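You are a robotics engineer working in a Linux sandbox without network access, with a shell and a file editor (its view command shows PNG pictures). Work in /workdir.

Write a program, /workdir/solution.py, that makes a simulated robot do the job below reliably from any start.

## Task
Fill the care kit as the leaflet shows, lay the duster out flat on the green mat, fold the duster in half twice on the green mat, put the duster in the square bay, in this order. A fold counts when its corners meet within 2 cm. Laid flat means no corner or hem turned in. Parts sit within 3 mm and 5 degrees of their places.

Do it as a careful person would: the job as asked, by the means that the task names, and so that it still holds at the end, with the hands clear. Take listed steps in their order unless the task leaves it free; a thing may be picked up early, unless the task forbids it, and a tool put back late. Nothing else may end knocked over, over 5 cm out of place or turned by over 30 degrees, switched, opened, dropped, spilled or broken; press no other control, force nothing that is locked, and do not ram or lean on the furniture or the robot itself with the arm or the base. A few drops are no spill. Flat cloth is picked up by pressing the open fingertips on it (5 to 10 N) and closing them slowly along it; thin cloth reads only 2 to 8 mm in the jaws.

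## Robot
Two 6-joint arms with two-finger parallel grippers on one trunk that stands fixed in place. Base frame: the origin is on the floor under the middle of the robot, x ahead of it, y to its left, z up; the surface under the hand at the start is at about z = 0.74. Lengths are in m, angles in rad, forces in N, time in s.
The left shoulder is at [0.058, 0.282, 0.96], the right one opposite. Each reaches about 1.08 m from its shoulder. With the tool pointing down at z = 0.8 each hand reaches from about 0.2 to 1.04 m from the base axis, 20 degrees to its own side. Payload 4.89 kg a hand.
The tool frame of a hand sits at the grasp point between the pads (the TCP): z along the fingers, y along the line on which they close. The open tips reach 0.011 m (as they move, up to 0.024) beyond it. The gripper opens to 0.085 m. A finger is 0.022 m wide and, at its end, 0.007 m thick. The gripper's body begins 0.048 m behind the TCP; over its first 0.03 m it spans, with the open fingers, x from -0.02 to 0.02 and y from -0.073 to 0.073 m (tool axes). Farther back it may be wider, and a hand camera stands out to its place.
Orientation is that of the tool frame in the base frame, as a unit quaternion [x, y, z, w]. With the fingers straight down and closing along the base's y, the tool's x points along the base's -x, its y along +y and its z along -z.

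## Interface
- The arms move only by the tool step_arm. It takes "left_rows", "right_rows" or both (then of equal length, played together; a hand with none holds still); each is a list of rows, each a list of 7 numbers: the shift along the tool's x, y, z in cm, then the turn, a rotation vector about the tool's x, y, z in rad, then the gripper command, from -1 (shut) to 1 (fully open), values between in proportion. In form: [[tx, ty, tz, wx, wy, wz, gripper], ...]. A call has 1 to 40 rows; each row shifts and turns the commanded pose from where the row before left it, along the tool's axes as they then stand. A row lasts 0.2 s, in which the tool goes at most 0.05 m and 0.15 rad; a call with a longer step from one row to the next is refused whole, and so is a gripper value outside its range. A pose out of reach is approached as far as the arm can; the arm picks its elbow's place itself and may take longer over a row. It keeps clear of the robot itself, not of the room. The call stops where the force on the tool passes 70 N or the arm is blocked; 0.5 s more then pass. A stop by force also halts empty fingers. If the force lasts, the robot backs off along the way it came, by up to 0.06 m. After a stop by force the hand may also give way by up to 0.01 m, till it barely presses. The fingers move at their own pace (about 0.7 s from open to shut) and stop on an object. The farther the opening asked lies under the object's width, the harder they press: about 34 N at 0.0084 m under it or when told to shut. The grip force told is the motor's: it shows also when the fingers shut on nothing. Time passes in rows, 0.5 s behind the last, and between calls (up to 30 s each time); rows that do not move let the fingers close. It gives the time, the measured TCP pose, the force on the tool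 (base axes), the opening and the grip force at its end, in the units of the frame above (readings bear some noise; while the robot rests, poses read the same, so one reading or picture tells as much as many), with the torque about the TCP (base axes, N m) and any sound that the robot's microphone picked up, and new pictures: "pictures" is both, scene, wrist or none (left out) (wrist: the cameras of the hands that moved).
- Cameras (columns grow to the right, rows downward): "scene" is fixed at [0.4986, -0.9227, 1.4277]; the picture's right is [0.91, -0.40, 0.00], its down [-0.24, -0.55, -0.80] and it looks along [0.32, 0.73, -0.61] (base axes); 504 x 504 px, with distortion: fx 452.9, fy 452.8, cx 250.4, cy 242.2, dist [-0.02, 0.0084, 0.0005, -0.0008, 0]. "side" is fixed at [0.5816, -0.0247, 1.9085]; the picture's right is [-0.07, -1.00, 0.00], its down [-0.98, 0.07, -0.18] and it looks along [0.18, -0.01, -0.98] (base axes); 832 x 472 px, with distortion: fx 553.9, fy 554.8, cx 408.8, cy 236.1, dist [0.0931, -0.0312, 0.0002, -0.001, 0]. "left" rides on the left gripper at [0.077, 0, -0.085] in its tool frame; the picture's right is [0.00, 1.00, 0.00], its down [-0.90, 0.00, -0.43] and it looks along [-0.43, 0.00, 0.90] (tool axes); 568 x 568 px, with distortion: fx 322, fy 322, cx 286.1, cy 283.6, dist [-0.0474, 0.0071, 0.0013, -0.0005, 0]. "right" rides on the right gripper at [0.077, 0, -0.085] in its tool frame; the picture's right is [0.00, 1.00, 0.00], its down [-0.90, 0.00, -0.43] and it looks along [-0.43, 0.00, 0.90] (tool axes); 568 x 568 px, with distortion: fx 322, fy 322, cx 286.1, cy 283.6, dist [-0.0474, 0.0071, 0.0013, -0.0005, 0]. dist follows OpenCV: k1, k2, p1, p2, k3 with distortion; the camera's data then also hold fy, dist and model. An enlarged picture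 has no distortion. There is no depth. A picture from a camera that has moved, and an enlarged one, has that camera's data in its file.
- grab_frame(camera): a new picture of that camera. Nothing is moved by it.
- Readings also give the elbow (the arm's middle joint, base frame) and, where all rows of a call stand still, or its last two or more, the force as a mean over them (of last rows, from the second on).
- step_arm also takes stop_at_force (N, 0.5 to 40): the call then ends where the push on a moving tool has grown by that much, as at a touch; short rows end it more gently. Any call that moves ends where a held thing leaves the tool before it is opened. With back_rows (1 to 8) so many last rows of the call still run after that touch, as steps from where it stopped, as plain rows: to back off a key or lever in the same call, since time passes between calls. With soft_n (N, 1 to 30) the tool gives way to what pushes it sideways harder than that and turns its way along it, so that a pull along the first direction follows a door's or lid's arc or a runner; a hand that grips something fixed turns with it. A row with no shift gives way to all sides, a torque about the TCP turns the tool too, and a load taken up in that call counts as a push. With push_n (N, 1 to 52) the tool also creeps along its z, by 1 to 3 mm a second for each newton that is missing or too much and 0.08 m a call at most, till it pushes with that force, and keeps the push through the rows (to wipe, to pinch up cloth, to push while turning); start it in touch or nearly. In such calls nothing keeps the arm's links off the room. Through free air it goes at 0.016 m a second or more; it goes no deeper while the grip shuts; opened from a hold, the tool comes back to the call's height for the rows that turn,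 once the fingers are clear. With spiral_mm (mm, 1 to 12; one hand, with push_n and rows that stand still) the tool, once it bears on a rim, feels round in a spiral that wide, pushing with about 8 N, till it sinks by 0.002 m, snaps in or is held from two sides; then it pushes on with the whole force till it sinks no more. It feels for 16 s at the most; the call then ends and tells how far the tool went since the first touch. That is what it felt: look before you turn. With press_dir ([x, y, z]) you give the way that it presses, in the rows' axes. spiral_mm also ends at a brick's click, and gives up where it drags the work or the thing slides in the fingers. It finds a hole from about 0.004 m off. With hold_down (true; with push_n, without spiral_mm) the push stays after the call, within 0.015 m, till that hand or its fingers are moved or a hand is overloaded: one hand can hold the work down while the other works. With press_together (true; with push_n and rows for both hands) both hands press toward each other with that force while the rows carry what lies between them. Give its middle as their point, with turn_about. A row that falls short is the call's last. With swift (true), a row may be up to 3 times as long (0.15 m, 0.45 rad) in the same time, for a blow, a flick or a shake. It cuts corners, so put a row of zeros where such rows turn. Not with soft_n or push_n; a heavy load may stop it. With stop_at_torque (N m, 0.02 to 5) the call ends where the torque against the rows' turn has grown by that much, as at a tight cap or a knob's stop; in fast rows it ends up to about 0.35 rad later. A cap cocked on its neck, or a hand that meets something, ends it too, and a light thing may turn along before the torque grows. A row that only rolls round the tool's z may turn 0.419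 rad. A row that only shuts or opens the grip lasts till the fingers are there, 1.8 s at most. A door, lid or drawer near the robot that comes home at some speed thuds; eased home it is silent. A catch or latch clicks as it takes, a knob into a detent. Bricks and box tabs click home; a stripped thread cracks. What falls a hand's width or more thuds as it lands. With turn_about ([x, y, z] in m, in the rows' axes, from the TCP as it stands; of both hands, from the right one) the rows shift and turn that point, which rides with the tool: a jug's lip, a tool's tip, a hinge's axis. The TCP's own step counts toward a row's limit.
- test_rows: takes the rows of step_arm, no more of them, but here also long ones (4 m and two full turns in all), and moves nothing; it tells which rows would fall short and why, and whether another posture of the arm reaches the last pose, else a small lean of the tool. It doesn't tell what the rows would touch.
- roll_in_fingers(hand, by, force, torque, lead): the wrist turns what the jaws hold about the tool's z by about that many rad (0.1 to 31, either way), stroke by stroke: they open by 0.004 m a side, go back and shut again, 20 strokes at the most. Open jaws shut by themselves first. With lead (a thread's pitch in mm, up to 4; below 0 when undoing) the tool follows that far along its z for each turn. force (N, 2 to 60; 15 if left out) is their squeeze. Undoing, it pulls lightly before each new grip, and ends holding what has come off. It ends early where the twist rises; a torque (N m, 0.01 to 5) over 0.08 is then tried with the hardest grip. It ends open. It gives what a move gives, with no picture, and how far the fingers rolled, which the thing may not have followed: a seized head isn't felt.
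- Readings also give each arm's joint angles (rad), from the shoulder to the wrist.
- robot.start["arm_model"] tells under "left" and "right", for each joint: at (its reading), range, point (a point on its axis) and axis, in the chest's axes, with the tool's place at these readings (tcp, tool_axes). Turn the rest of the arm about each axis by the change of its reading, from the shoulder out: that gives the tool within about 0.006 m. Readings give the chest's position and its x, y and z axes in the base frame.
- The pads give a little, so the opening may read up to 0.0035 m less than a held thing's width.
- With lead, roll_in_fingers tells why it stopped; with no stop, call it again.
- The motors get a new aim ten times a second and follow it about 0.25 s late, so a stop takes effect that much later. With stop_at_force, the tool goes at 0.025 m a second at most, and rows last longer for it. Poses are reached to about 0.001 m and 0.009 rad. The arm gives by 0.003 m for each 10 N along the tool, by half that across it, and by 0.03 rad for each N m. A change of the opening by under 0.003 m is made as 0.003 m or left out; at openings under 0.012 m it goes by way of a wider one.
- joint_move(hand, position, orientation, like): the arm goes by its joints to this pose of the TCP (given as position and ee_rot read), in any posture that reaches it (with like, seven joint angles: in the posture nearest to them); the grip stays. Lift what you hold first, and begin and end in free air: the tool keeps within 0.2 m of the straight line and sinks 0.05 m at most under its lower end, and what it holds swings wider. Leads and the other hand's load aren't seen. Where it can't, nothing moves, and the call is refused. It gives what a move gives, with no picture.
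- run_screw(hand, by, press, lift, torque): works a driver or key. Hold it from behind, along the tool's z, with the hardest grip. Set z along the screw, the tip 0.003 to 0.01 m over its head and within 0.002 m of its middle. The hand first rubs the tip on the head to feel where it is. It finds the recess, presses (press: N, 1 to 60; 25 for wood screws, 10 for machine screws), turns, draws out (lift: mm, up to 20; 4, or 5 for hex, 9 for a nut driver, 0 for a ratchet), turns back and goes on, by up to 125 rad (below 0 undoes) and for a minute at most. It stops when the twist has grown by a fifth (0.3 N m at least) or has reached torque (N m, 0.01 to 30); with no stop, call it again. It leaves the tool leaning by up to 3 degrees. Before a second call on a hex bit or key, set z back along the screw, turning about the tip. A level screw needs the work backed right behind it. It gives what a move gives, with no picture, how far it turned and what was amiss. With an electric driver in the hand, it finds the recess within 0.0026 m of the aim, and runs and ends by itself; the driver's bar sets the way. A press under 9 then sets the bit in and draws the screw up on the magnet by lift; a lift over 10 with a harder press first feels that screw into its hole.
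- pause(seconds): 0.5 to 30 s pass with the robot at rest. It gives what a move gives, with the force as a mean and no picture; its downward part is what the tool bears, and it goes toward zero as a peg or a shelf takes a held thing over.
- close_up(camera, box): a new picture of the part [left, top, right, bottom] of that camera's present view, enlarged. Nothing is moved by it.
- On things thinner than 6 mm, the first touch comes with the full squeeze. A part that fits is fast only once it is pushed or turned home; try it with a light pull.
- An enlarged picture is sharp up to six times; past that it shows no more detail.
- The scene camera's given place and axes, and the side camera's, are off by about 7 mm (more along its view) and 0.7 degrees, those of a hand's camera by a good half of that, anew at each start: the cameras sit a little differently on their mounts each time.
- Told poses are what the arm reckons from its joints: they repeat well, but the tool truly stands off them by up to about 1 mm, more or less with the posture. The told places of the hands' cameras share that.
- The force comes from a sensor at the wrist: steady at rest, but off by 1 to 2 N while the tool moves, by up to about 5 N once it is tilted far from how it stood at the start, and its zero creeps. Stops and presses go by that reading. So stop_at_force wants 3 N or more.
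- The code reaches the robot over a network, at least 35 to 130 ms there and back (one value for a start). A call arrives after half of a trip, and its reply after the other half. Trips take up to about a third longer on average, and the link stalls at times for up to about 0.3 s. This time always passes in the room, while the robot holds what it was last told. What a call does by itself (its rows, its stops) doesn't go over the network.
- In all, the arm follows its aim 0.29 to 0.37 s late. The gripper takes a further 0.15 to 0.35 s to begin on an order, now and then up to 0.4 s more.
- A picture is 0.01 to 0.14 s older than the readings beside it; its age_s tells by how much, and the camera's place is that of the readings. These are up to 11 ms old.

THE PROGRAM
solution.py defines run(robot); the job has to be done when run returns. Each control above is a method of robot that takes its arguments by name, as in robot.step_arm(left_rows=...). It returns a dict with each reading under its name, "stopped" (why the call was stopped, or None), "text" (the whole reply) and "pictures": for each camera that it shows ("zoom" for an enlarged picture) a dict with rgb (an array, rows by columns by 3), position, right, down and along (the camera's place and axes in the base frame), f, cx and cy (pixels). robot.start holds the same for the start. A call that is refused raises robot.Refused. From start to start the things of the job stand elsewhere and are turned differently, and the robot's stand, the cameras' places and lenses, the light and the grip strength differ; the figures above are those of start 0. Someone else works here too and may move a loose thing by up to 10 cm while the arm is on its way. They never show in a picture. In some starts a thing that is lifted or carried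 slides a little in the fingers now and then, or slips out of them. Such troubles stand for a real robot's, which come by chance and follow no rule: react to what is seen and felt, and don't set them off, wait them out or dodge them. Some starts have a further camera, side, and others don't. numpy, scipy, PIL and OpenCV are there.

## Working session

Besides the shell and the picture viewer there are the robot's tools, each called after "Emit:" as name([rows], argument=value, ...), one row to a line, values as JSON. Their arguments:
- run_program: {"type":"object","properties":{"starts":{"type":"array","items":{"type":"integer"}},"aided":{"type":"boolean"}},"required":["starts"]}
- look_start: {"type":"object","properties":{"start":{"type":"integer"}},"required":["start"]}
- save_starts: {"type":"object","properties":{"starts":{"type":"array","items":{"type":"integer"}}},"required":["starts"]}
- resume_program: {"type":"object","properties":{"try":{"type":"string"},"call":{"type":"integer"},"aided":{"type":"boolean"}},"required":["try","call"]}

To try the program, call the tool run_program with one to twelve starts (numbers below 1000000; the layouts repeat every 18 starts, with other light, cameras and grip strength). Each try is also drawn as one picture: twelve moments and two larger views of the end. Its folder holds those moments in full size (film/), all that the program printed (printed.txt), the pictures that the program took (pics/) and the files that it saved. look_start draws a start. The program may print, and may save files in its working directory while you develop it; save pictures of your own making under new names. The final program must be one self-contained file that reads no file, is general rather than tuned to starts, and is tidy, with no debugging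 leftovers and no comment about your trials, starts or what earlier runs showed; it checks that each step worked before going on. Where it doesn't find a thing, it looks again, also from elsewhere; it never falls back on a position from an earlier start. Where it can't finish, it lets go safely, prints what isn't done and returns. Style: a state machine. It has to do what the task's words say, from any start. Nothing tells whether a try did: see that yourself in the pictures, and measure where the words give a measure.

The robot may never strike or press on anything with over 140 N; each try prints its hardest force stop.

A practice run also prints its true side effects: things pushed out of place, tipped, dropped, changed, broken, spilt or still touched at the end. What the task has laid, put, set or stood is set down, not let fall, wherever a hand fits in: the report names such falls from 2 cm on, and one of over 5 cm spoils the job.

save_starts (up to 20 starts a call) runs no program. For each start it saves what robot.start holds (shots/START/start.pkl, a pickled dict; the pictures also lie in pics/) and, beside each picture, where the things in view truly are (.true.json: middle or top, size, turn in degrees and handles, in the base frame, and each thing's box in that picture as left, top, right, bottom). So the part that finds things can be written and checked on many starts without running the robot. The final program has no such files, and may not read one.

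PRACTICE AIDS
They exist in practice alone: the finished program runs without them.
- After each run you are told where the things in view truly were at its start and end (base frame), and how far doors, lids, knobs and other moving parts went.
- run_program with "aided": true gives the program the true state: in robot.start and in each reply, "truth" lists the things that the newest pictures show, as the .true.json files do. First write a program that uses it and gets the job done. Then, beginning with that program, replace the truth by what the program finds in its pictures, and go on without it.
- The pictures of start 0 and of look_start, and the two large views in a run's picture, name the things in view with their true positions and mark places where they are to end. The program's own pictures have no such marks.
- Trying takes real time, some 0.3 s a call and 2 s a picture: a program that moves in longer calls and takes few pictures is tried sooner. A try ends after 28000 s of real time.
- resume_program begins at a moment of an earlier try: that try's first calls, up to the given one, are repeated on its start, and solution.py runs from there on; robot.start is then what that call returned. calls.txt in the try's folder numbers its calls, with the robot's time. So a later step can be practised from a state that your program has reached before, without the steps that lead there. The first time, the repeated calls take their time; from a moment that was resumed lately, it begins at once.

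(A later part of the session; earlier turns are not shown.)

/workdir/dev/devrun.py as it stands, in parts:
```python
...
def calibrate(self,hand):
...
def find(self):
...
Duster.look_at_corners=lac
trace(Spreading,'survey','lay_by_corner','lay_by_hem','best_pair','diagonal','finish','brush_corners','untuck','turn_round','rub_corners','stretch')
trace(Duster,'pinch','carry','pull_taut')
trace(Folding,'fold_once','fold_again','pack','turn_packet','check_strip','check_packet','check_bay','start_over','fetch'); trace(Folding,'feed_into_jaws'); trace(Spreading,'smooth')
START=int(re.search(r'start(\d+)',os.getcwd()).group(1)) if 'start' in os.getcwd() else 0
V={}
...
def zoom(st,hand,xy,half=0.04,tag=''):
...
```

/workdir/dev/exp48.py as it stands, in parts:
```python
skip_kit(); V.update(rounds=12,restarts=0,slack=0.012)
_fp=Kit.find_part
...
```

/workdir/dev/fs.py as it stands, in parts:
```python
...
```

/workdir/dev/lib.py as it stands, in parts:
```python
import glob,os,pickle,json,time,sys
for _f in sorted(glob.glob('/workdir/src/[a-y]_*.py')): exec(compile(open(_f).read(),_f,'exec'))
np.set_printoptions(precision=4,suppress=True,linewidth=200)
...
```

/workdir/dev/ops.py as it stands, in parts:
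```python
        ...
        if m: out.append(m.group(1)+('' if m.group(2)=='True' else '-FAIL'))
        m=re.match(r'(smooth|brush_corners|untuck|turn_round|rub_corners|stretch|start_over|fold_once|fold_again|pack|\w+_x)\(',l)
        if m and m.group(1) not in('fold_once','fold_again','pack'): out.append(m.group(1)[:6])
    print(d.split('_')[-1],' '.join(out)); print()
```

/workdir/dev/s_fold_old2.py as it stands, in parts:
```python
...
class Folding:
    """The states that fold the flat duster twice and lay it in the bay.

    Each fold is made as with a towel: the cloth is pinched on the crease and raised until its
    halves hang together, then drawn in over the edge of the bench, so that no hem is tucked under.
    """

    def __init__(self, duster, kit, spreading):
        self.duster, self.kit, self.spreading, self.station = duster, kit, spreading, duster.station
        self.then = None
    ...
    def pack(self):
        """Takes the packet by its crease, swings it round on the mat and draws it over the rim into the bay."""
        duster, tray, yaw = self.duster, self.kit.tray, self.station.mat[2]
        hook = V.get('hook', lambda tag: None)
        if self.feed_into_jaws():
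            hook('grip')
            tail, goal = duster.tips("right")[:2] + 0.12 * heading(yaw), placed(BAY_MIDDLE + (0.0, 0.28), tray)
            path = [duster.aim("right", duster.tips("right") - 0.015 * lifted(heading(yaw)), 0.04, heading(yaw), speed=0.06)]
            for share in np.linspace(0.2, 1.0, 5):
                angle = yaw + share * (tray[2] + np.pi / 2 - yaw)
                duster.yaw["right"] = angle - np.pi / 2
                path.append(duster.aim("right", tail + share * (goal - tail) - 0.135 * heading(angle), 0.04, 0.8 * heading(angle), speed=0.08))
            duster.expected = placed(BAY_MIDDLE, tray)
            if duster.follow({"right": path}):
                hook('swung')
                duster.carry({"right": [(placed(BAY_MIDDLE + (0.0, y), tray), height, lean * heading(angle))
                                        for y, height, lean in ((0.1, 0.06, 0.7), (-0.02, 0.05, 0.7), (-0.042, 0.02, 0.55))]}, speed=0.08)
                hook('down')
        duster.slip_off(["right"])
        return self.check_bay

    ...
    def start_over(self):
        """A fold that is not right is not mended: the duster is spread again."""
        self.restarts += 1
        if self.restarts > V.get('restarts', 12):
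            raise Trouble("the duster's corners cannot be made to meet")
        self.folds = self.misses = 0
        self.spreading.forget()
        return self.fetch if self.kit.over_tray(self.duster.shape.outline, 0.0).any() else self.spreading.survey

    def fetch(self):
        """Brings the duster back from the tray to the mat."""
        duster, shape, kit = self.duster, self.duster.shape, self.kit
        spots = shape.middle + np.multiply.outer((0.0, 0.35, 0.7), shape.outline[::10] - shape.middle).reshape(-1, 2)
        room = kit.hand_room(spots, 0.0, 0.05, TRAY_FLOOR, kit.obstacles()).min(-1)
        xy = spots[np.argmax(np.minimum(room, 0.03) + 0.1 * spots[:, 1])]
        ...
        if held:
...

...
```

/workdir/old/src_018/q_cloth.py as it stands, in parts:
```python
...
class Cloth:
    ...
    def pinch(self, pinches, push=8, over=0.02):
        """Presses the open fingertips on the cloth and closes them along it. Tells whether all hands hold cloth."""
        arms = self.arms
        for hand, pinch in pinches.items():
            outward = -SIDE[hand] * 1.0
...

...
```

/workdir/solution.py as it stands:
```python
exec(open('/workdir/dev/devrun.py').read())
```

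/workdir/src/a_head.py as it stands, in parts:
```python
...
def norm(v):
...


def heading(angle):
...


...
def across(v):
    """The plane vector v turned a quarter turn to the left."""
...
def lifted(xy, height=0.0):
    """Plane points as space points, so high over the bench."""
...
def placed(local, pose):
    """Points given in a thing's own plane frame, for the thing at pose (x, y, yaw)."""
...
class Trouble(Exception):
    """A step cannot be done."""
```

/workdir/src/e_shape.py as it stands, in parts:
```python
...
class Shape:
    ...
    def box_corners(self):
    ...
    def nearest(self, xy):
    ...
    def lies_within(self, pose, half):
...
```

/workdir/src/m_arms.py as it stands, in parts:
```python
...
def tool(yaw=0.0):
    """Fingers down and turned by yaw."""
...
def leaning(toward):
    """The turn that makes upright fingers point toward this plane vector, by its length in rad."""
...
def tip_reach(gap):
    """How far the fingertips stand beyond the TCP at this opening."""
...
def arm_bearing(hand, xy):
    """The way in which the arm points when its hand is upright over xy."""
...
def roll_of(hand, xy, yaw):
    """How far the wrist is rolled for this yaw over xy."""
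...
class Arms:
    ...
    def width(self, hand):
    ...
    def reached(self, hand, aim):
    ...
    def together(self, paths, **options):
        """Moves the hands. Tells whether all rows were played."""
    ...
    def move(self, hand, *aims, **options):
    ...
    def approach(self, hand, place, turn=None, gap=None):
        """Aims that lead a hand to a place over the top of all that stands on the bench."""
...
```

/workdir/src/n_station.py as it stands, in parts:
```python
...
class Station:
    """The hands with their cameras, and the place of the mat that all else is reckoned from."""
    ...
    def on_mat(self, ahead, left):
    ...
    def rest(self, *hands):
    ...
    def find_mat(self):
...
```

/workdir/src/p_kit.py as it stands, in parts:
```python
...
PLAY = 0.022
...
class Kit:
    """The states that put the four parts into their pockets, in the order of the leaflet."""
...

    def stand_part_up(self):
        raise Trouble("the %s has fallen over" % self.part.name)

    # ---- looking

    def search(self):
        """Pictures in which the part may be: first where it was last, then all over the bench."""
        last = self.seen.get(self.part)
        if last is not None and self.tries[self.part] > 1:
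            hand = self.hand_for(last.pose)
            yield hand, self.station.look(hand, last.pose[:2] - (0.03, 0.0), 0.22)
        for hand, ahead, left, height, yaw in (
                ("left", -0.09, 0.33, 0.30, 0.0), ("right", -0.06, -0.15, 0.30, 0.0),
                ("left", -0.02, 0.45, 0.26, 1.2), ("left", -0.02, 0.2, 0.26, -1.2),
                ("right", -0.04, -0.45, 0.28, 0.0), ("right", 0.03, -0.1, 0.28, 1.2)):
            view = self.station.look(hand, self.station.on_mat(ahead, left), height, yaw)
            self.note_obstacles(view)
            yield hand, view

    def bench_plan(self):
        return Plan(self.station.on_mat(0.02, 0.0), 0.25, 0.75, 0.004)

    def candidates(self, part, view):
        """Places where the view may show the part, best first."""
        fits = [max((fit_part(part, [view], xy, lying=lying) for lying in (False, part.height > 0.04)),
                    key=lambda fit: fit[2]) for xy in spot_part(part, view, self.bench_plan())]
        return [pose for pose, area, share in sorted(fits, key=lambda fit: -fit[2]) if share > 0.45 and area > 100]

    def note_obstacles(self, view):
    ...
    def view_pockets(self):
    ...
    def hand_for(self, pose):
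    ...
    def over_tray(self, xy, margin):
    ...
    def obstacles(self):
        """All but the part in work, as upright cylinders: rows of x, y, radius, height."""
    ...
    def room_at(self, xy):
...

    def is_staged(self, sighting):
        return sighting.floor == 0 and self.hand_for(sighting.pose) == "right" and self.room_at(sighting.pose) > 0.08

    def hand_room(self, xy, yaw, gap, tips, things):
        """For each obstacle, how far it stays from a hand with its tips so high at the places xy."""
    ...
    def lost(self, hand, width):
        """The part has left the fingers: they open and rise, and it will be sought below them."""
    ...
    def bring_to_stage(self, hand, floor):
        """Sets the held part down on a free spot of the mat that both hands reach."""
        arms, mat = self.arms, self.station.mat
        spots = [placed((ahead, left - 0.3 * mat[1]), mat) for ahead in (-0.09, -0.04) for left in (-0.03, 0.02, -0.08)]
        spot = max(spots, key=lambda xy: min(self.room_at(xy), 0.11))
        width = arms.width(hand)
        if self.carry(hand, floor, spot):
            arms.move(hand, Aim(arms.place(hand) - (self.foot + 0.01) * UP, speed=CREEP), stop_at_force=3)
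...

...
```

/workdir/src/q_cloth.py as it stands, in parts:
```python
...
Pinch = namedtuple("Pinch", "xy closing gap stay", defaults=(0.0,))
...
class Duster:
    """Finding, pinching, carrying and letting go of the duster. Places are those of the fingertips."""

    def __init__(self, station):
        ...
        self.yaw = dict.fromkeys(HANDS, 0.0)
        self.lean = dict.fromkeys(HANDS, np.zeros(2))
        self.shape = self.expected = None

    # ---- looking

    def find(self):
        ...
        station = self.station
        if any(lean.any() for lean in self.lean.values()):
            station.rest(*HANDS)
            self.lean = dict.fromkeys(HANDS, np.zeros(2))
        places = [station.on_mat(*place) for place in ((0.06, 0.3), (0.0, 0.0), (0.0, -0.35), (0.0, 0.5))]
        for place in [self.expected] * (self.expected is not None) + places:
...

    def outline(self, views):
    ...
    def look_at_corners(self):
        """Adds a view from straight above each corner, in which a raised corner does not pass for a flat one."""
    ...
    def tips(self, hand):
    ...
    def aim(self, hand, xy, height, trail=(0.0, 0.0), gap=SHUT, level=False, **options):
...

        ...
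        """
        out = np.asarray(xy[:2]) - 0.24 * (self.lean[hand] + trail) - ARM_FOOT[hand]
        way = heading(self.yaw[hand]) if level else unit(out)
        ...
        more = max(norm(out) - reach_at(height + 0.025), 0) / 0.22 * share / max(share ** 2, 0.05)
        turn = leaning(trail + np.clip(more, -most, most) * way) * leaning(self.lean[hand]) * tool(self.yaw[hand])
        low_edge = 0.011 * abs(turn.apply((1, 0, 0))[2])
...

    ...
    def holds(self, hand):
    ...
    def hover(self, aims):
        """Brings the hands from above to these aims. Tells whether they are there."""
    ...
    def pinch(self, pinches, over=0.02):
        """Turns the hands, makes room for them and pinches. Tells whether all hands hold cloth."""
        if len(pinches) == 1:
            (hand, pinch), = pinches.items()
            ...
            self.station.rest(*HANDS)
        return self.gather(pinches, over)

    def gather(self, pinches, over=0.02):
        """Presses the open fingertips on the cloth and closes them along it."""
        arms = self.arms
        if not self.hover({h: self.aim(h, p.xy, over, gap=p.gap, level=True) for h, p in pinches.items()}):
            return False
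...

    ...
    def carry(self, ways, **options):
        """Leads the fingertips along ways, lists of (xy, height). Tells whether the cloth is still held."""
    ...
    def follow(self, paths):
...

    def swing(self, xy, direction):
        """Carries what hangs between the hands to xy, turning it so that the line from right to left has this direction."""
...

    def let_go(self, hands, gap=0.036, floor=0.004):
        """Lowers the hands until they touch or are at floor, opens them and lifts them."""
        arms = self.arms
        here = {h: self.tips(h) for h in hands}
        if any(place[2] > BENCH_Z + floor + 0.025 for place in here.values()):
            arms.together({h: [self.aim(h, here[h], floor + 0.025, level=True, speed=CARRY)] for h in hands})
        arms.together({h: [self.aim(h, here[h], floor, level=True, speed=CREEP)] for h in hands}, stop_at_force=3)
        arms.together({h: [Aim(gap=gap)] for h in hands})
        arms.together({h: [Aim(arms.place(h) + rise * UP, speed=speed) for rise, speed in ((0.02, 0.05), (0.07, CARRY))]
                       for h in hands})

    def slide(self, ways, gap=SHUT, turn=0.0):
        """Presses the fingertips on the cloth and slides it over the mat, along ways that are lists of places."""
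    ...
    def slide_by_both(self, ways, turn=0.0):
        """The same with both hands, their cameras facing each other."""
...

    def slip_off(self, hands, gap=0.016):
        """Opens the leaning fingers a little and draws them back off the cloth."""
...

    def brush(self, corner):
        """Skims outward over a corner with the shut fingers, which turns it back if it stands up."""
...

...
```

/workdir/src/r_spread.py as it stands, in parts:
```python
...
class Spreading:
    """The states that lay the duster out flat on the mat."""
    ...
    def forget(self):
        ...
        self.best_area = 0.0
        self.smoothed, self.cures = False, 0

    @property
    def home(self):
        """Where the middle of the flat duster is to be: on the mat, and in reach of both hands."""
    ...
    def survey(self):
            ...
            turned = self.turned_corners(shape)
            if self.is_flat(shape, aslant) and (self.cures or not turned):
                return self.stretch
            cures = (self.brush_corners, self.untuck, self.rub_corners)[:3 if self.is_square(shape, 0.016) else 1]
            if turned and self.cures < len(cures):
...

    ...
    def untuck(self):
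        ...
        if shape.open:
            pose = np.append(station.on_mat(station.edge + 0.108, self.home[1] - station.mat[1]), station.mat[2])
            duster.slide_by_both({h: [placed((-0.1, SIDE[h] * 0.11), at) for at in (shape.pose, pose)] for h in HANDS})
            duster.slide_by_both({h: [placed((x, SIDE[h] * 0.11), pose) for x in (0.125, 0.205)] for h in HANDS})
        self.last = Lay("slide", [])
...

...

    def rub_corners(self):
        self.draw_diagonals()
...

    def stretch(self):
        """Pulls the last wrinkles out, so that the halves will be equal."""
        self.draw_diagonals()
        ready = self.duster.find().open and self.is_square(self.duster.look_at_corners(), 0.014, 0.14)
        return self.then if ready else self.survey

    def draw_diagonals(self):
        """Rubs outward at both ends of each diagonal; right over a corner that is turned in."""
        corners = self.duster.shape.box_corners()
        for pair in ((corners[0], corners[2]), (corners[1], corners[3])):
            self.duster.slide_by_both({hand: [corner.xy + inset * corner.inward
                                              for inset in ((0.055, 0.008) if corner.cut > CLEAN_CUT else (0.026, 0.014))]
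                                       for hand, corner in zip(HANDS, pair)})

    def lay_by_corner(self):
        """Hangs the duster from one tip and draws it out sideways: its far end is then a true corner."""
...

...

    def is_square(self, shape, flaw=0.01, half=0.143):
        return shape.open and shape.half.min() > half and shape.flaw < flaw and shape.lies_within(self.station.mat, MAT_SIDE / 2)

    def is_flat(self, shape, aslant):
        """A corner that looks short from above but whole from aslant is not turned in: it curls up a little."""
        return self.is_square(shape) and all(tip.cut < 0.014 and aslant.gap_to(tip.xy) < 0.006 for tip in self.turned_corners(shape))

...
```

```bash
cd /workdir; python3 dev/fs.py 380 4 051:87:4,5,6,7,9,11,12,13 051:85:4 051:86:3 051:90:7 051:84:8; grep "SHAPE \(4\|3\|7\|8\) c" runs/051_start8[456]/log.txt runs/051_start90/log.txt | cut -c1-200
```

```text
runs/051_start84/log.txt:SHAPE 8 c area 0.950 open 0.97 top 0.754 box [0.8037, -0.0437, -0.0138] [291.0, 292.0] flaw 7 cuts [5, 1, 5, 5] D [286, 281, 288, 281, 405, 398] corners [[0.948, 0.102, 0.741]
runs/051_start85/log.txt:SHAPE 4 c area 0.946 open 0.97 top 0.752 box [0.796, -0.0874, -0.007] [293.0, 289.0] flaw 12 cuts [2, 5, 3, 6] D [292, 278, 285, 293, 413, 399] corners [[0.942, 0.057, 0.741],
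runs/051_start85/log.txt:SHAPE 8 c area 0.946 open 0.97 top 0.756 box [0.7642, -0.0875, 0.0046] [291.0, 290.0] flaw 8 cuts [3, 4, 1, 5] D [289, 286, 275, 291, 401, 406] corners [[0.908, -0.222, 0.745]
runs/051_start86/log.txt:SHAPE 3 c area 0.909 open 0.92 top 0.758 box [0.7696, -0.0037, -0.0189] [290.0, 292.0] flaw 28 cuts [4, 3, 2, 3] D [287, 289, 232, 294, 414, 361] corners [[0.915, 0.14, 0.745]
runs/051_start86/log.txt:SHAPE 7 c area 0.505 open 0.53 top 0.747 box [0.6959, -0.006, -0.009] [149.0, 300.0] flaw 2 cuts [2, 4, 3, 2] D [296, 295, 6, 4, 300, 291] corners [[0.624, 0.145, 0.741], [0.6
runs/051_start86/log.txt:SHAPE 8 c area 0.480 open 0.5 top 0.753 box [0.6873, -0.0071, 0.0421] [145.0, 293.0] flaw 4 cuts [2, 3, 1, 4] D [281, 285, 9, 6, 287, 279] corners [[0.606, 0.138, 0.741], [0.6
runs/051_start90/log.txt:SHAPE 7 c area 0.944 open 0.98 top 0.758 box [0.7614, -0.0909, -0.0012] [292.0, 290.0] flaw 14 cuts [1, 1, 5, 2] D [281, 291, 284, 292, 403, 409] corners [[0.9, -0.231, 0.758]
runs/051_start90/log.txt:SHAPE 8 c area 0.862 open 0.9 top 0.763 box [0.7389, -0.0917, -0.0019] [264.0, 287.0] flaw 13 cuts [4, 6, 5, 7] D [285, 270, 276, 285, 397, 391] corners [[0.862, -0.237, 0.757
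```

View /workdir/dev/m.png

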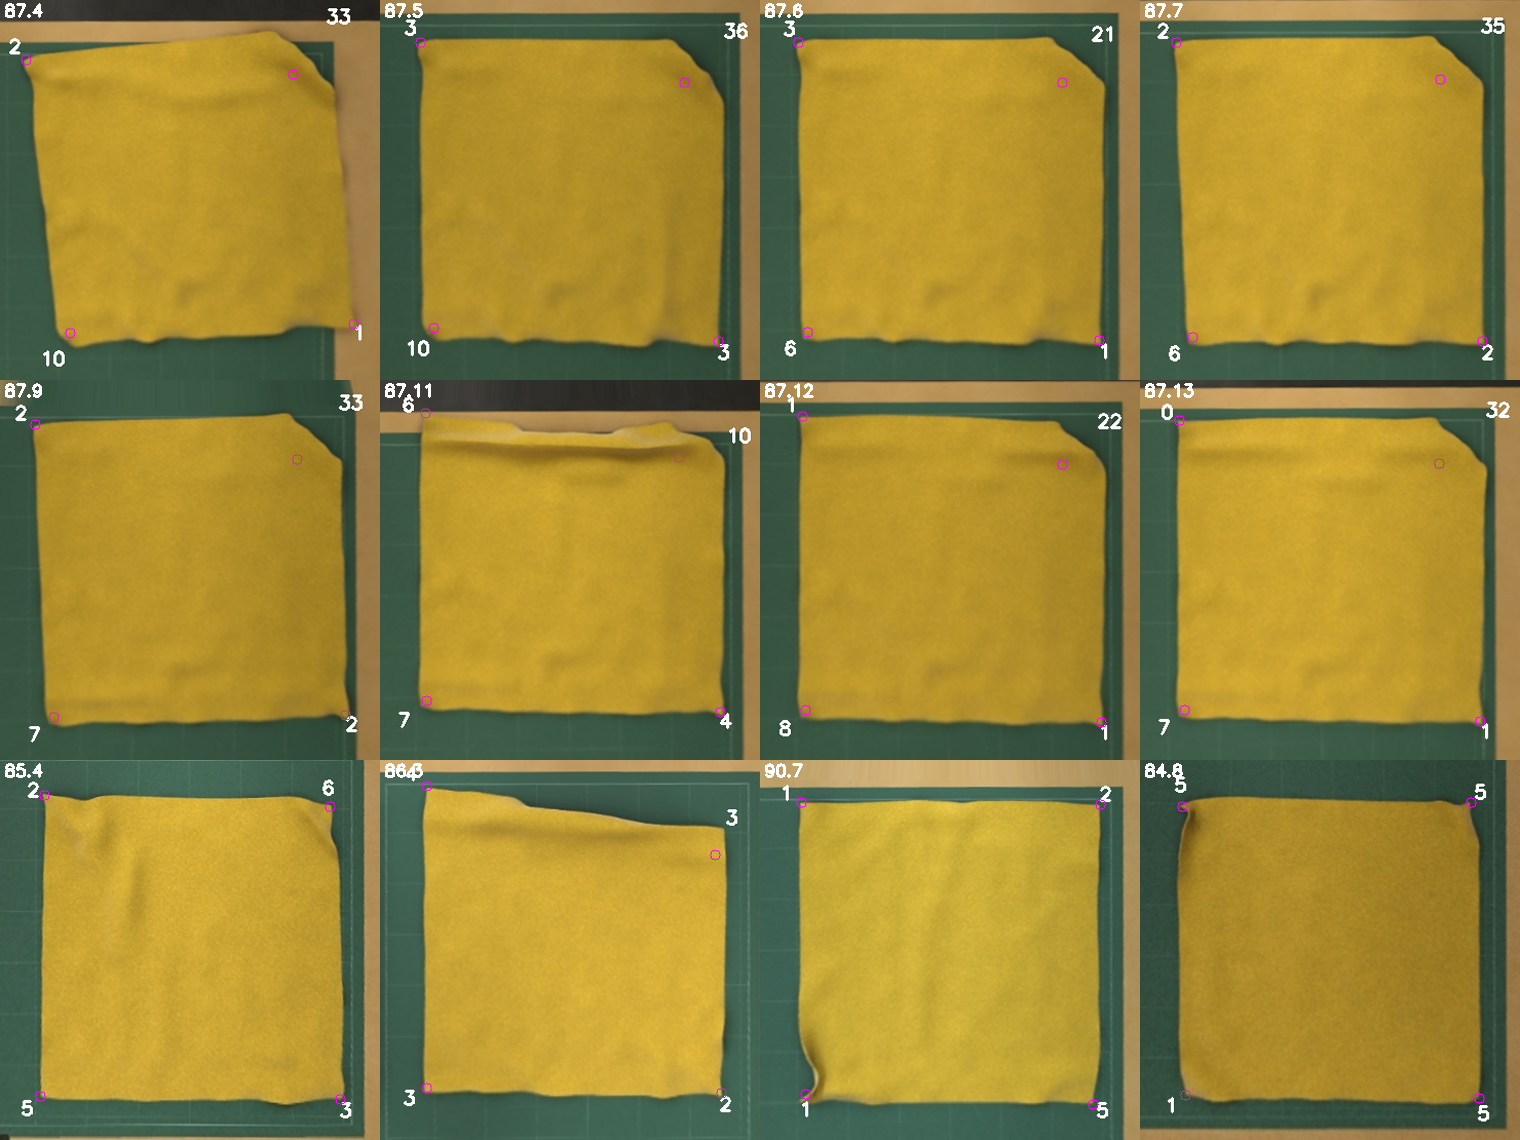

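```bash
cd /workdir; cp src/s_fold.py dev/s_fold_old3.py; cp src/r_spread.py dev/r_spread_old2.py; cp src/q_cloth.py dev/q_cloth_old2.py
cat > src/s_fold.py <<'E'


# ---------------------------------------------------------------- folding and packing the duster

BITE = 0.03


class Folding:
    """The states that fold the flat duster twice and lay it in the bay."""

    def __init__(self, duster, kit, spreading):
        self.duster, self.kit, self.spreading, self.station = duster, kit, spreading, duster.station
        self.then = self.strip = None
        self.folds = self.restarts = self.misses = 0
        self.packed = False

    @property
    def lane(self):
        """How far to the left of the mat's middle the right hand takes the duster at the edge of the bench."""
        return np.clip(-self.station.mat[1] - 0.03, -0.07, 0.03)

    # ---- states

    def fold_once(self):
        """Hangs the duster from its middle line and draws it in over the edge of the bench, so that no hem tucks under."""
        duster, station, shape = self.duster, self.station, self.duster.shape
        ahead, edge, left = heading(shape.pose[2]), station.edge, self.spreading.home[1] - station.mat[1]
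        pinches = {}
        for hand in HANDS:
            outward = SIDE[hand] * across(ahead)
            ends = [tip.xy for tip in shape.tips if (tip.xy - shape.middle) @ outward > 0]
            pinches[hand] = Pinch(shape.nearest(np.mean(ends, 0)) - 0.014 * outward, ahead, 0.04)
        half = norm(pinches["left"].xy - pinches["right"].xy) / 2

        def both(*points):
            return {h: [(station.on_mat(x, left + SIDE[h] * half), height, (-lean, 0.0)) for x, height, lean in points]
                    for h in HANDS}

        duster.expected = station.on_mat(-0.08, left)
        done = duster.pinch(pinches) and duster.carry({h: [(duster.tips(h), 0.15)] for h in HANDS}, speed=0.06)
        for hand in HANDS:
            duster.yaw[hand] += done * (station.mat[2] - shape.pose[2])
        if (done and duster.carry(both((edge - 0.04, 0.15, 0.0)), speed=0.1)
                and duster.carry(both((edge - 0.04, 0.04, 0.0), (edge + 0.025, 0.025, 0.22), (edge + 0.065, 0.02, 0.45),
                                      (-0.05, 0.02, 0.45), (-0.035, 0.012, 0.45)), speed=0.07)):
            duster.slip_off(HANDS)
        else:
            duster.let_go(HANDS)
        return self.check_strip

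    def check_strip(self):
        if not self.look_folded((DUSTER_SIDE / 2 - 0.003, DUSTER_SIDE - 0.004)):
            return self.start_over
        self.folds = 1
        return self.turn_strip

    def turn_strip(self):
        """Turns the strip on the mat until one end faces the robot."""
        duster, station, shape = self.duster, self.station, self.duster.shape
        crosswise = shape.half[0] < shape.half[1]
        station.rest("right")
        duster.yaw["left"] = shape.pose[2] - np.pi / 2 * (not crosswise)
        duster.expected = station.on_mat(-0.025, self.lane)
        duster.slide({"left": np.linspace(shape.pose[:2], duster.expected, 4)}, gap=0.08,
                     turn=station.mat[2] - shape.pose[2] - 1.6 * crosswise)
        shape = duster.find()
        if shape.half[0] > 0.14 and abs(shape.pose[2] - station.mat[2]) < 0.15 and shape.flaw < 0.012:
            return self.fold_again
        return self.check_strip if self.may_repeat() else self.start_over

    def fold_again(self):
        """Takes the near end of the strip, draws it back a little and carries it over onto the far end."""
        duster, station, ahead = self.duster, self.station, heading(self.station.mat[2])
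        self.strip = 2 * duster.shape.half
        start, span = station.edge - 0.054, self.strip[0] - 2 * BITE
        arc = ((0.003, 0.012, 1.25), (0.18 * span, 0.27 * span, 0.75), (0.5 * span, 0.5 * span, 0.0),
               (0.8 * span, 0.25 * span, -0.35), (span + 0.014, 0.02, -0.35), (span + 0.014, 0.011, -0.35))
        if not self.feed_into_jaws():
            return self.check_strip if self.may_repeat() else self.start_over
        duster.expected = station.on_mat(start + span - 0.035, self.lane)
        if duster.carry({"right": [(station.on_mat(start + x, self.lane), height, lean * ahead) for x, height, lean in arc]},
                        speed=0.06):
            duster.slip_off(["right"], drift=0.015 * ahead)
        else:
            duster.let_go(["right"])
        return self.check_packet

    def check_packet(self):
        if not self.look_folded((self.strip[0] / 2 - 0.005, self.strip[1] + 0.001)):
            return self.start_over
        self.folds = 2
        return self.pack

    def pack(self):
        """Takes the packet by its crease, swings it round on the mat and draws it over the rim into the bay."""
        duster, yaw = self.duster, self.station.mat[2]
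        self.kit.view_pockets()
        tray = self.kit.tray
        if not self.feed_into_jaws():
            return self.check_packet if self.may_repeat() else self.start_over
        tail, goal = duster.tips("right")[:2] + 0.12 * heading(yaw), placed(BAY_MIDDLE + (0.0, 0.28), tray)
        path = [duster.aim("right", duster.tips("right")[:2] - 0.015 * heading(yaw), 0.04, heading(yaw), speed=0.06)]
        for share in np.linspace(0.2, 1.0, 5):
            angle = yaw + share * (tray[2] + np.pi / 2 - yaw)
            duster.yaw["right"] = angle - np.pi / 2
            place = tail + share * (goal - tail) - 0.135 * heading(angle)
            path.append(duster.aim("right", place, 0.04, 0.8 * heading(angle), speed=0.08))
        path += [duster.aim("right", placed(BAY_MIDDLE + (0.0, y), tray), height, lean * heading(angle), speed=0.08)
                 for y, height, lean in ((0.1, 0.06, 0.7), (-0.02, 0.05, 0.7), (-0.042, 0.02, 0.55))]
        duster.expected = placed(BAY_MIDDLE, tray)
        duster.follow({"right": path})
        duster.slip_off(["right"])
        return self.check_bay

    def check_bay(self):
        shape = self.duster.find()
        bay = np.append(placed(BAY_MIDDLE, self.kit.tray), self.kit.tray[2])
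        self.packed = (shape.lies_within(bay, BAY_HALF)
                       and self.is_rectangle(shape, (self.strip[0] / 2 - 0.005, self.strip[1] + 0.001), 0.012))
        return self.then if self.packed else self.start_over

    def start_over(self):
        """A fold that is not right is not mended: the duster is spread again."""
        self.restarts += 1
        if self.restarts > V.get('restarts', 12):
            raise Trouble("the duster's corners cannot be made to meet")
        self.folds = self.misses = 0
        self.spreading.forget()
        return self.fetch if self.kit.over_tray(self.duster.shape.outline, 0.0).any() else self.spreading.survey

    def fetch(self):
        """Brings the duster back from the tray to the mat."""
        duster, shape, kit = self.duster, self.duster.shape, self.kit
        spots = shape.middle + np.multiply.outer((0.0, 0.35, 0.7), shape.outline[::10] - shape.middle).reshape(-1, 2)
        room = kit.hand_room(spots, 0.0, 0.05, TRAY_FLOOR, kit.obstacles()).min(-1)
        xy = spots[np.argmax(np.minimum(room, 0.03) + 0.1 * spots[:, 1])]
        held = duster.pinch({"right": Pinch(xy, heading(np.pi / 2), 0.05)}, over=0.06)
        if held:
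            duster.expected = home = self.spreading.home
            duster.carry({"right": [(xy, 0.2), (home - (0.0, 0.05), 0.25), (home + (0.0, 0.08), 0.03)]})
        duster.let_go(["right"])
        duster.find()
        return self.spreading.survey if held else self.start_over

    # ---- handling and judging

    def feed_into_jaws(self):
        """The right hand waits level with the bench, at its edge, and the left slides the duster in: so all layers are held."""
        duster, station, shape = self.duster, self.station, self.duster.shape
        ahead, mouth = heading(station.mat[2]), station.on_mat(station.edge - 0.004, self.lane)

        def jaws(gap, back=0.0, **options):
            return duster.aim("right", mouth - back * ahead, gap / 2 - 0.004, 1.47 * ahead, gap, **options)

        station.rest("left")
        duster.yaw = {"left": shape.pose[2] - 2.7, "right": station.mat[2] - np.pi / 2}
        if duster.hover({"right": jaws(0.036, 0.02)}):
            if not duster.arms.move("right", jaws(0.036, speed=CREEP), stop_at_force=4):
                mouth = duster.tips("right")[:2] - 0.003 * ahead
                duster.arms.move("right", jaws(0.036, speed=CREEP))
            way = np.linspace(placed((0.072 - shape.half[0], 0.0), shape.pose), mouth + (0.072 - BITE) * ahead, 3)
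            duster.slide({"left": way}, gap=0.08, turn=station.mat[2] - shape.pose[2])
            duster.arms.move("right", jaws(0.024, rows=2), jaws(0.012, rows=2), Aim(gap=SHUT, rows=3))
            station.rest("left")
            if duster.holds("right"):
                return True
        duster.slip_off(["right"])
        return False

    def may_repeat(self):
        self.misses += 1
        return self.misses < 4

    def look_folded(self, sides):
        """Looks at the duster, from afar and then from close by, and tells whether it is folded to these sides."""
        return (self.is_rectangle(self.duster.find(), sides, 0.014)
                and self.is_rectangle(self.duster.look_at_corners(), sides, 0.006))

    @staticmethod
    def is_rectangle(shape, sides, play):
        """Whether the outline is a rectangle with these sides. Corners that miss each other widen or fray it."""
        play += V.get('slack', 0.0)
        more = np.sort(2 * shape.half) - np.sort(sides)
        return (more > -play - 0.004).all() and (more < play).all() and shape.flaw < play + 0.002
E
cat > src/y_run.py <<'E'


# ---------------------------------------------------------------- the state machine

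class Job:
    """Links the stages. A state is a method that gives the next state, or None at the end."""

    def __init__(self, robot):
        self.station = Station(robot)
        duster = Duster(self.station)
        self.spreading = Spreading(duster)
        self.kit = Kit(self.station, self.spreading.survey)
        self.folding = Folding(duster, self.kit, self.spreading)
        self.spreading.then = self.folding.fold_once
        self.folding.then = self.check_all

    def run(self):
        state = self.prepare
        try:
            while state is not None:
                state = state()
        except (Trouble, self.station.robot.Refused) as trouble:
            print("Stopped:", trouble)
        finally:
            self.withdraw()
            self.report()

    def prepare(self):
        self.station.find_mat()
        for hand in HANDS:
            self.station.calibrate(hand)
        return self.kit.find_part

    def check_all(self):
        """Packing the duster must have left the parts in their pockets."""
        self.kit.then = None
        return self.kit.check_kit

    def withdraw(self):
        """Sets down what a hand may still hold, and takes both hands clear."""
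        arms = self.station.arms
        for hand in HANDS:
            if arms.width(hand) > arms.gap[hand] + 0.001:
                arms.move(hand, Aim(lifted(arms.place(hand), 0.02), speed=CREEP), stop_at_force=3)
                arms.move(hand, Aim(gap=min(arms.width(hand) + PLAY, OPEN)))
        self.station.rest(*HANDS)

    def report(self):
        folding = self.folding
        undone = ["the %s is not in its pocket" % part.name for part in self.kit.waiting]
        undone += [step for step, done in (("the duster is not laid flat", self.spreading.flat),
                                           ("the duster is not folded twice", folding.folds == 2),
                                           ("the duster is not in the bay", folding.packed)) if not done]
        print("Not done: " + "; ".join(undone) if undone else "The kit is filled, and the folded duster is in its bay.")


def run(robot):
    Job(robot).run()
E
python3 - <<'E'
def edit(p,*pairs):
    s=open(p).read()
    for a,b in pairs:
        if isinstance(a,tuple): a=s[s.index(a[0]):s.index(a[1],s.index(a[0]))]
        assert s.count(a)==1,(p,a)
        s=s.replace(a,b)
    open(p,'w').write(s)
edit('src/q_cloth.py',
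 ("        self.lean = dict.fromkeys(HANDS, np.zeros(2))\n        self.shape","        self.shape"),
 (("        if any(lean.any()","        places = [station"),""),
 ("0.24 * (self.lean[hand] + trail) - ARM","0.24 * np.asarray(trail) - ARM"),
 (" * way) * leaning(self.lean[hand]) * tool("," * way) * tool("),
 (('        """Turns the hands, makes room','        if len(pinches) == 1'),'''        """Presses the open fingertips on the cloth and closes them along it. Tells whether all hands hold cloth."""
        arms = self.arms
'''),
 (("        return self.gather(pinches, over)","        if not self.hover({h: self.aim(h, p.xy, over"),""),
 (("    def swing(self","    def let_go"),""),
 (("    def let_go","        arms.together({h: [self.aim(h, here[h], floor, level"),'''    def let_go(self, hands, gap=0.036, floor=0.004):
        """Lowers the hands until they touch or are at floor, opens them and lifts them. The duster stays on the bench."""
        arms = self.arms
        here = {h: self.tips(h) for h in hands}
        outside = self.station.on_mat(self.station.edge + 0.05, 0.0)[0] - min(place[0] for place in here.values())
        if outside > 0 and any(map(self.holds, hands)):
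            arms.together({h: [self.aim(h, here[h], 0.12, speed=CARRY),
                               self.aim(h, here[h] + (outside + 0.14, 0.0, 0.0), 0.12, speed=CARRY)] for h in hands})
            here = {h: self.tips(h) for h in hands}
        if any(place[2] > BENCH_Z + floor + 0.025 for place in here.values()):
            arms.together({h: [self.aim(h, here[h], floor + 0.025, level=True, speed=CARRY)] for h in hands})
'''),
 (("    def slip_off","    def brush"),'''    def slip_off(self, hands, drift=(0.0, 0.0)):
        """Opens the leaning fingers a little and draws them back off the cloth, shifting them by drift on the way."""
        arms = self.arms
        arms.together({h: [Aim(gap=0.016)] for h in hands})
        back = {h: np.append(drift, 0.0) - 0.03 * arms.turn(h).apply(UP) for h in hands}
        arms.together({h: [Aim(arms.place(h) + back[h], speed=0.04), Aim(lifted(self.tips(h) + back[h], 0.12), tool(self.yaw[h]))]
                       for h in hands})

'''))
edit('src/r_spread.py',
 ("        self.smoothed, self.cures = False, 0\n\n    @property","        self.smoothed, self.cures = False, 0\n        self.flat = False\n\n    @property"),
 ("(self.brush_corners, self.untuck, self.rub_corners)[:3 if self.is_square(shape, 0.016) else 1]","(self.brush_corners, self.untuck, self.brush_corners)[:3 if self.is_square(shape, 0.02) else 1]"),
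 ("station.edge + 0.108,","station.edge + 0.078,"),
 ("placed((-0.1, SIDE[h] * 0.11), at)","placed((-0.062, SIDE[h] * 0.11), at)"),
 ("for x in (0.125, 0.205)]","for x in (0.125, 0.235)]"),
 (("    def rub_corners","    def lay_by_corner"),'''    def stretch(self):
        """Pulls the last wrinkles out of both side hems, so that the halves will be equal."""
        duster = self.duster
        ahead, corners = heading(duster.shape.pose[2]), duster.shape.box_corners()
        for pair in (corners[:2], corners[2:]):
            duster.slide_by_both({hand: [corner.xy + 0.026 * corner.inward - way * np.sign(corner.inward @ ahead) * ahead
                                         for way in (0.0, 0.012)] for hand, corner in zip(HANDS, pair)})
        self.flat = duster.find().open and self.is_square(duster.look_at_corners(), 0.014, 0.14)
        self.stretches += 1
        return self.then if self.flat else self.survey

'''),
 ("        return self.is_square(shape) and all(","        return self.is_square(shape, 0.016) and all("),
 ("if self.is_flat(shape, aslant) and (self.cures or not turned):","if self.is_flat(shape, aslant) and (self.cures or not turned) and self.stretches < 2:"),
 ("        self.smoothed, self.cures = False, 0\n        self.flat","        self.smoothed, self.cures, self.stretches = False, 0, 0\n        self.flat"),
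 ("            self.smoothed, self.cures = False, 0\n        self.misses","            self.smoothed, self.cures, self.stretches = False, 0, 0\n        self.misses"),
 ("def is_square(self, shape, flaw=0.01, half=0.143)","def is_square(self, shape, flaw, half=0.143)"))
edit('src/p_kit.py',
 (("    def stand_part_up","    # ---- looking"),'''    def stand_part_up(self):
        """Takes the lying part with the hand aslant, and tips it upright on a free spot of the mat."""
        part, arms = self.part, self.arms
        pose, floor, _ = self.seen[part]
        hand, hold, spot = self.hand_for(pose), placed((0.032 - part.height / 2, 0.0), pose), self.free_spot()
        first = arm_bearing(hand, hold) + np.clip(roll_of(hand, hold, pose[2] + np.pi), -MOST_ROLL, MOST_ROLL)
        last = -SIDE[hand] * 2.8

        def aim(xy, height, yaw, lean=0.45, speed=CARRY):
            turn = leaning(lean * heading(yaw)) * tool(yaw)
            return Aim(lifted(xy, height) - turn.apply((tip_reach(part.width) - 0.004) * UP), turn, speed=speed)

        above = aim(hold, floor + 0.06, first)
        self.station.rest(HANDS[hand == "left"])
        if (arms.move(hand, *arms.approach(hand, above.place, above.turn, part.width + PLAY)) and arms.reached(hand, above)
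                and arms.move(hand, aim(hold, floor + part.width / 2, first, speed=CREEP), stop_at_force=4)):
            arms.move(hand, Aim(gap=part.width - 0.01))
            way = self.way(hold, spot, [])[0][::4]
            if abs(arms.width(hand) - part.width) < 0.004 and arms.move(
                    hand, *(aim(xy, 0.056, yaw) for xy, yaw in zip(way, np.linspace(first, last, len(way)))),
                    *(aim(spot, 0.05, last, lean) for lean in np.linspace(0.45, 0.45 - np.pi / 2, 5))):
                arms.move(hand, aim(spot, 0.02, last, 0.45 - np.pi / 2, CREEP / 2), stop_at_force=3)
                arms.move(hand, Aim(gap=part.width + PLAY), Aim(),
                          Aim(arms.place(hand) - 0.05 * arms.turn(hand).apply(UP), speed=CARRY))
        self.lost(hand, part.width)
        return self.find_part

'''),
 (("        arms, mat = self.arms, self.station.mat\n        spots","        width = arms.width(hand)\n        if self.carry(hand, floor, spot)"),"        arms = self.arms\n"),
 ("if self.carry(hand, floor, spot):","if self.carry(hand, floor, self.free_spot()):"),
 ("    def is_staged(","""    def free_spot(self):
        mat = self.station.mat
        spots = [placed((ahead, left - 0.3 * mat[1]), mat) for ahead in (-0.09, -0.04) for left in (-0.03, 0.02, -0.08)]
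        return max(spots, key=lambda xy: min(self.room_at(xy), 0.11))

    def is_staged("""))
edit('dev/devrun.py',
 ("'rub_corners',",""),("'turn_packet'","'turn_strip'"))
edit('dev/ops.py',("|fold_once|fold_again|pack|","|fold_once|fold_again|turn_strip|pack|"),("not in('fold_once','fold_again','pack')","not in('fold_once',)"))
E
cat > dev/build.py <<'E'
import glob,re,sys
s=''.join(open(f).read() for f in sorted(glob.glob('/workdir/src/[a-y]_*.py')))
s=re.sub(r"\n *play \+= V\.get\('slack', 0\.0\)","",s)
s=re.sub(r"V\.get\('\w+', ([^()]+)\)",r"\1",s)
assert 'V.get' not in s
open(sys.argv[1] if sys.argv[1:] else '/workdir/solution.py','w').write(s); compile(s,'solution.py','exec'); print(len(s.split('\n')),'lines; longest',max(map(len,s.split('\n'))))
E
python3 dev/build.py /tmp/sol.py; python3 -m pyflakes /tmp/sol.py 2>&1 | head
cat > dev/exp.py <<'E'
V.update(rounds=22,restarts=0,slack=0.006)
_cp=Folding.check_packet
def cp(self):
    r=_cp(self); zoom(self.station,'left',self.duster.shape.middle,0.11,'%d packet'%START); return r
Folding.check_packet=cp
E
```

```text
1856 lines; longest 140
python3.13: No module named pyflakes
```

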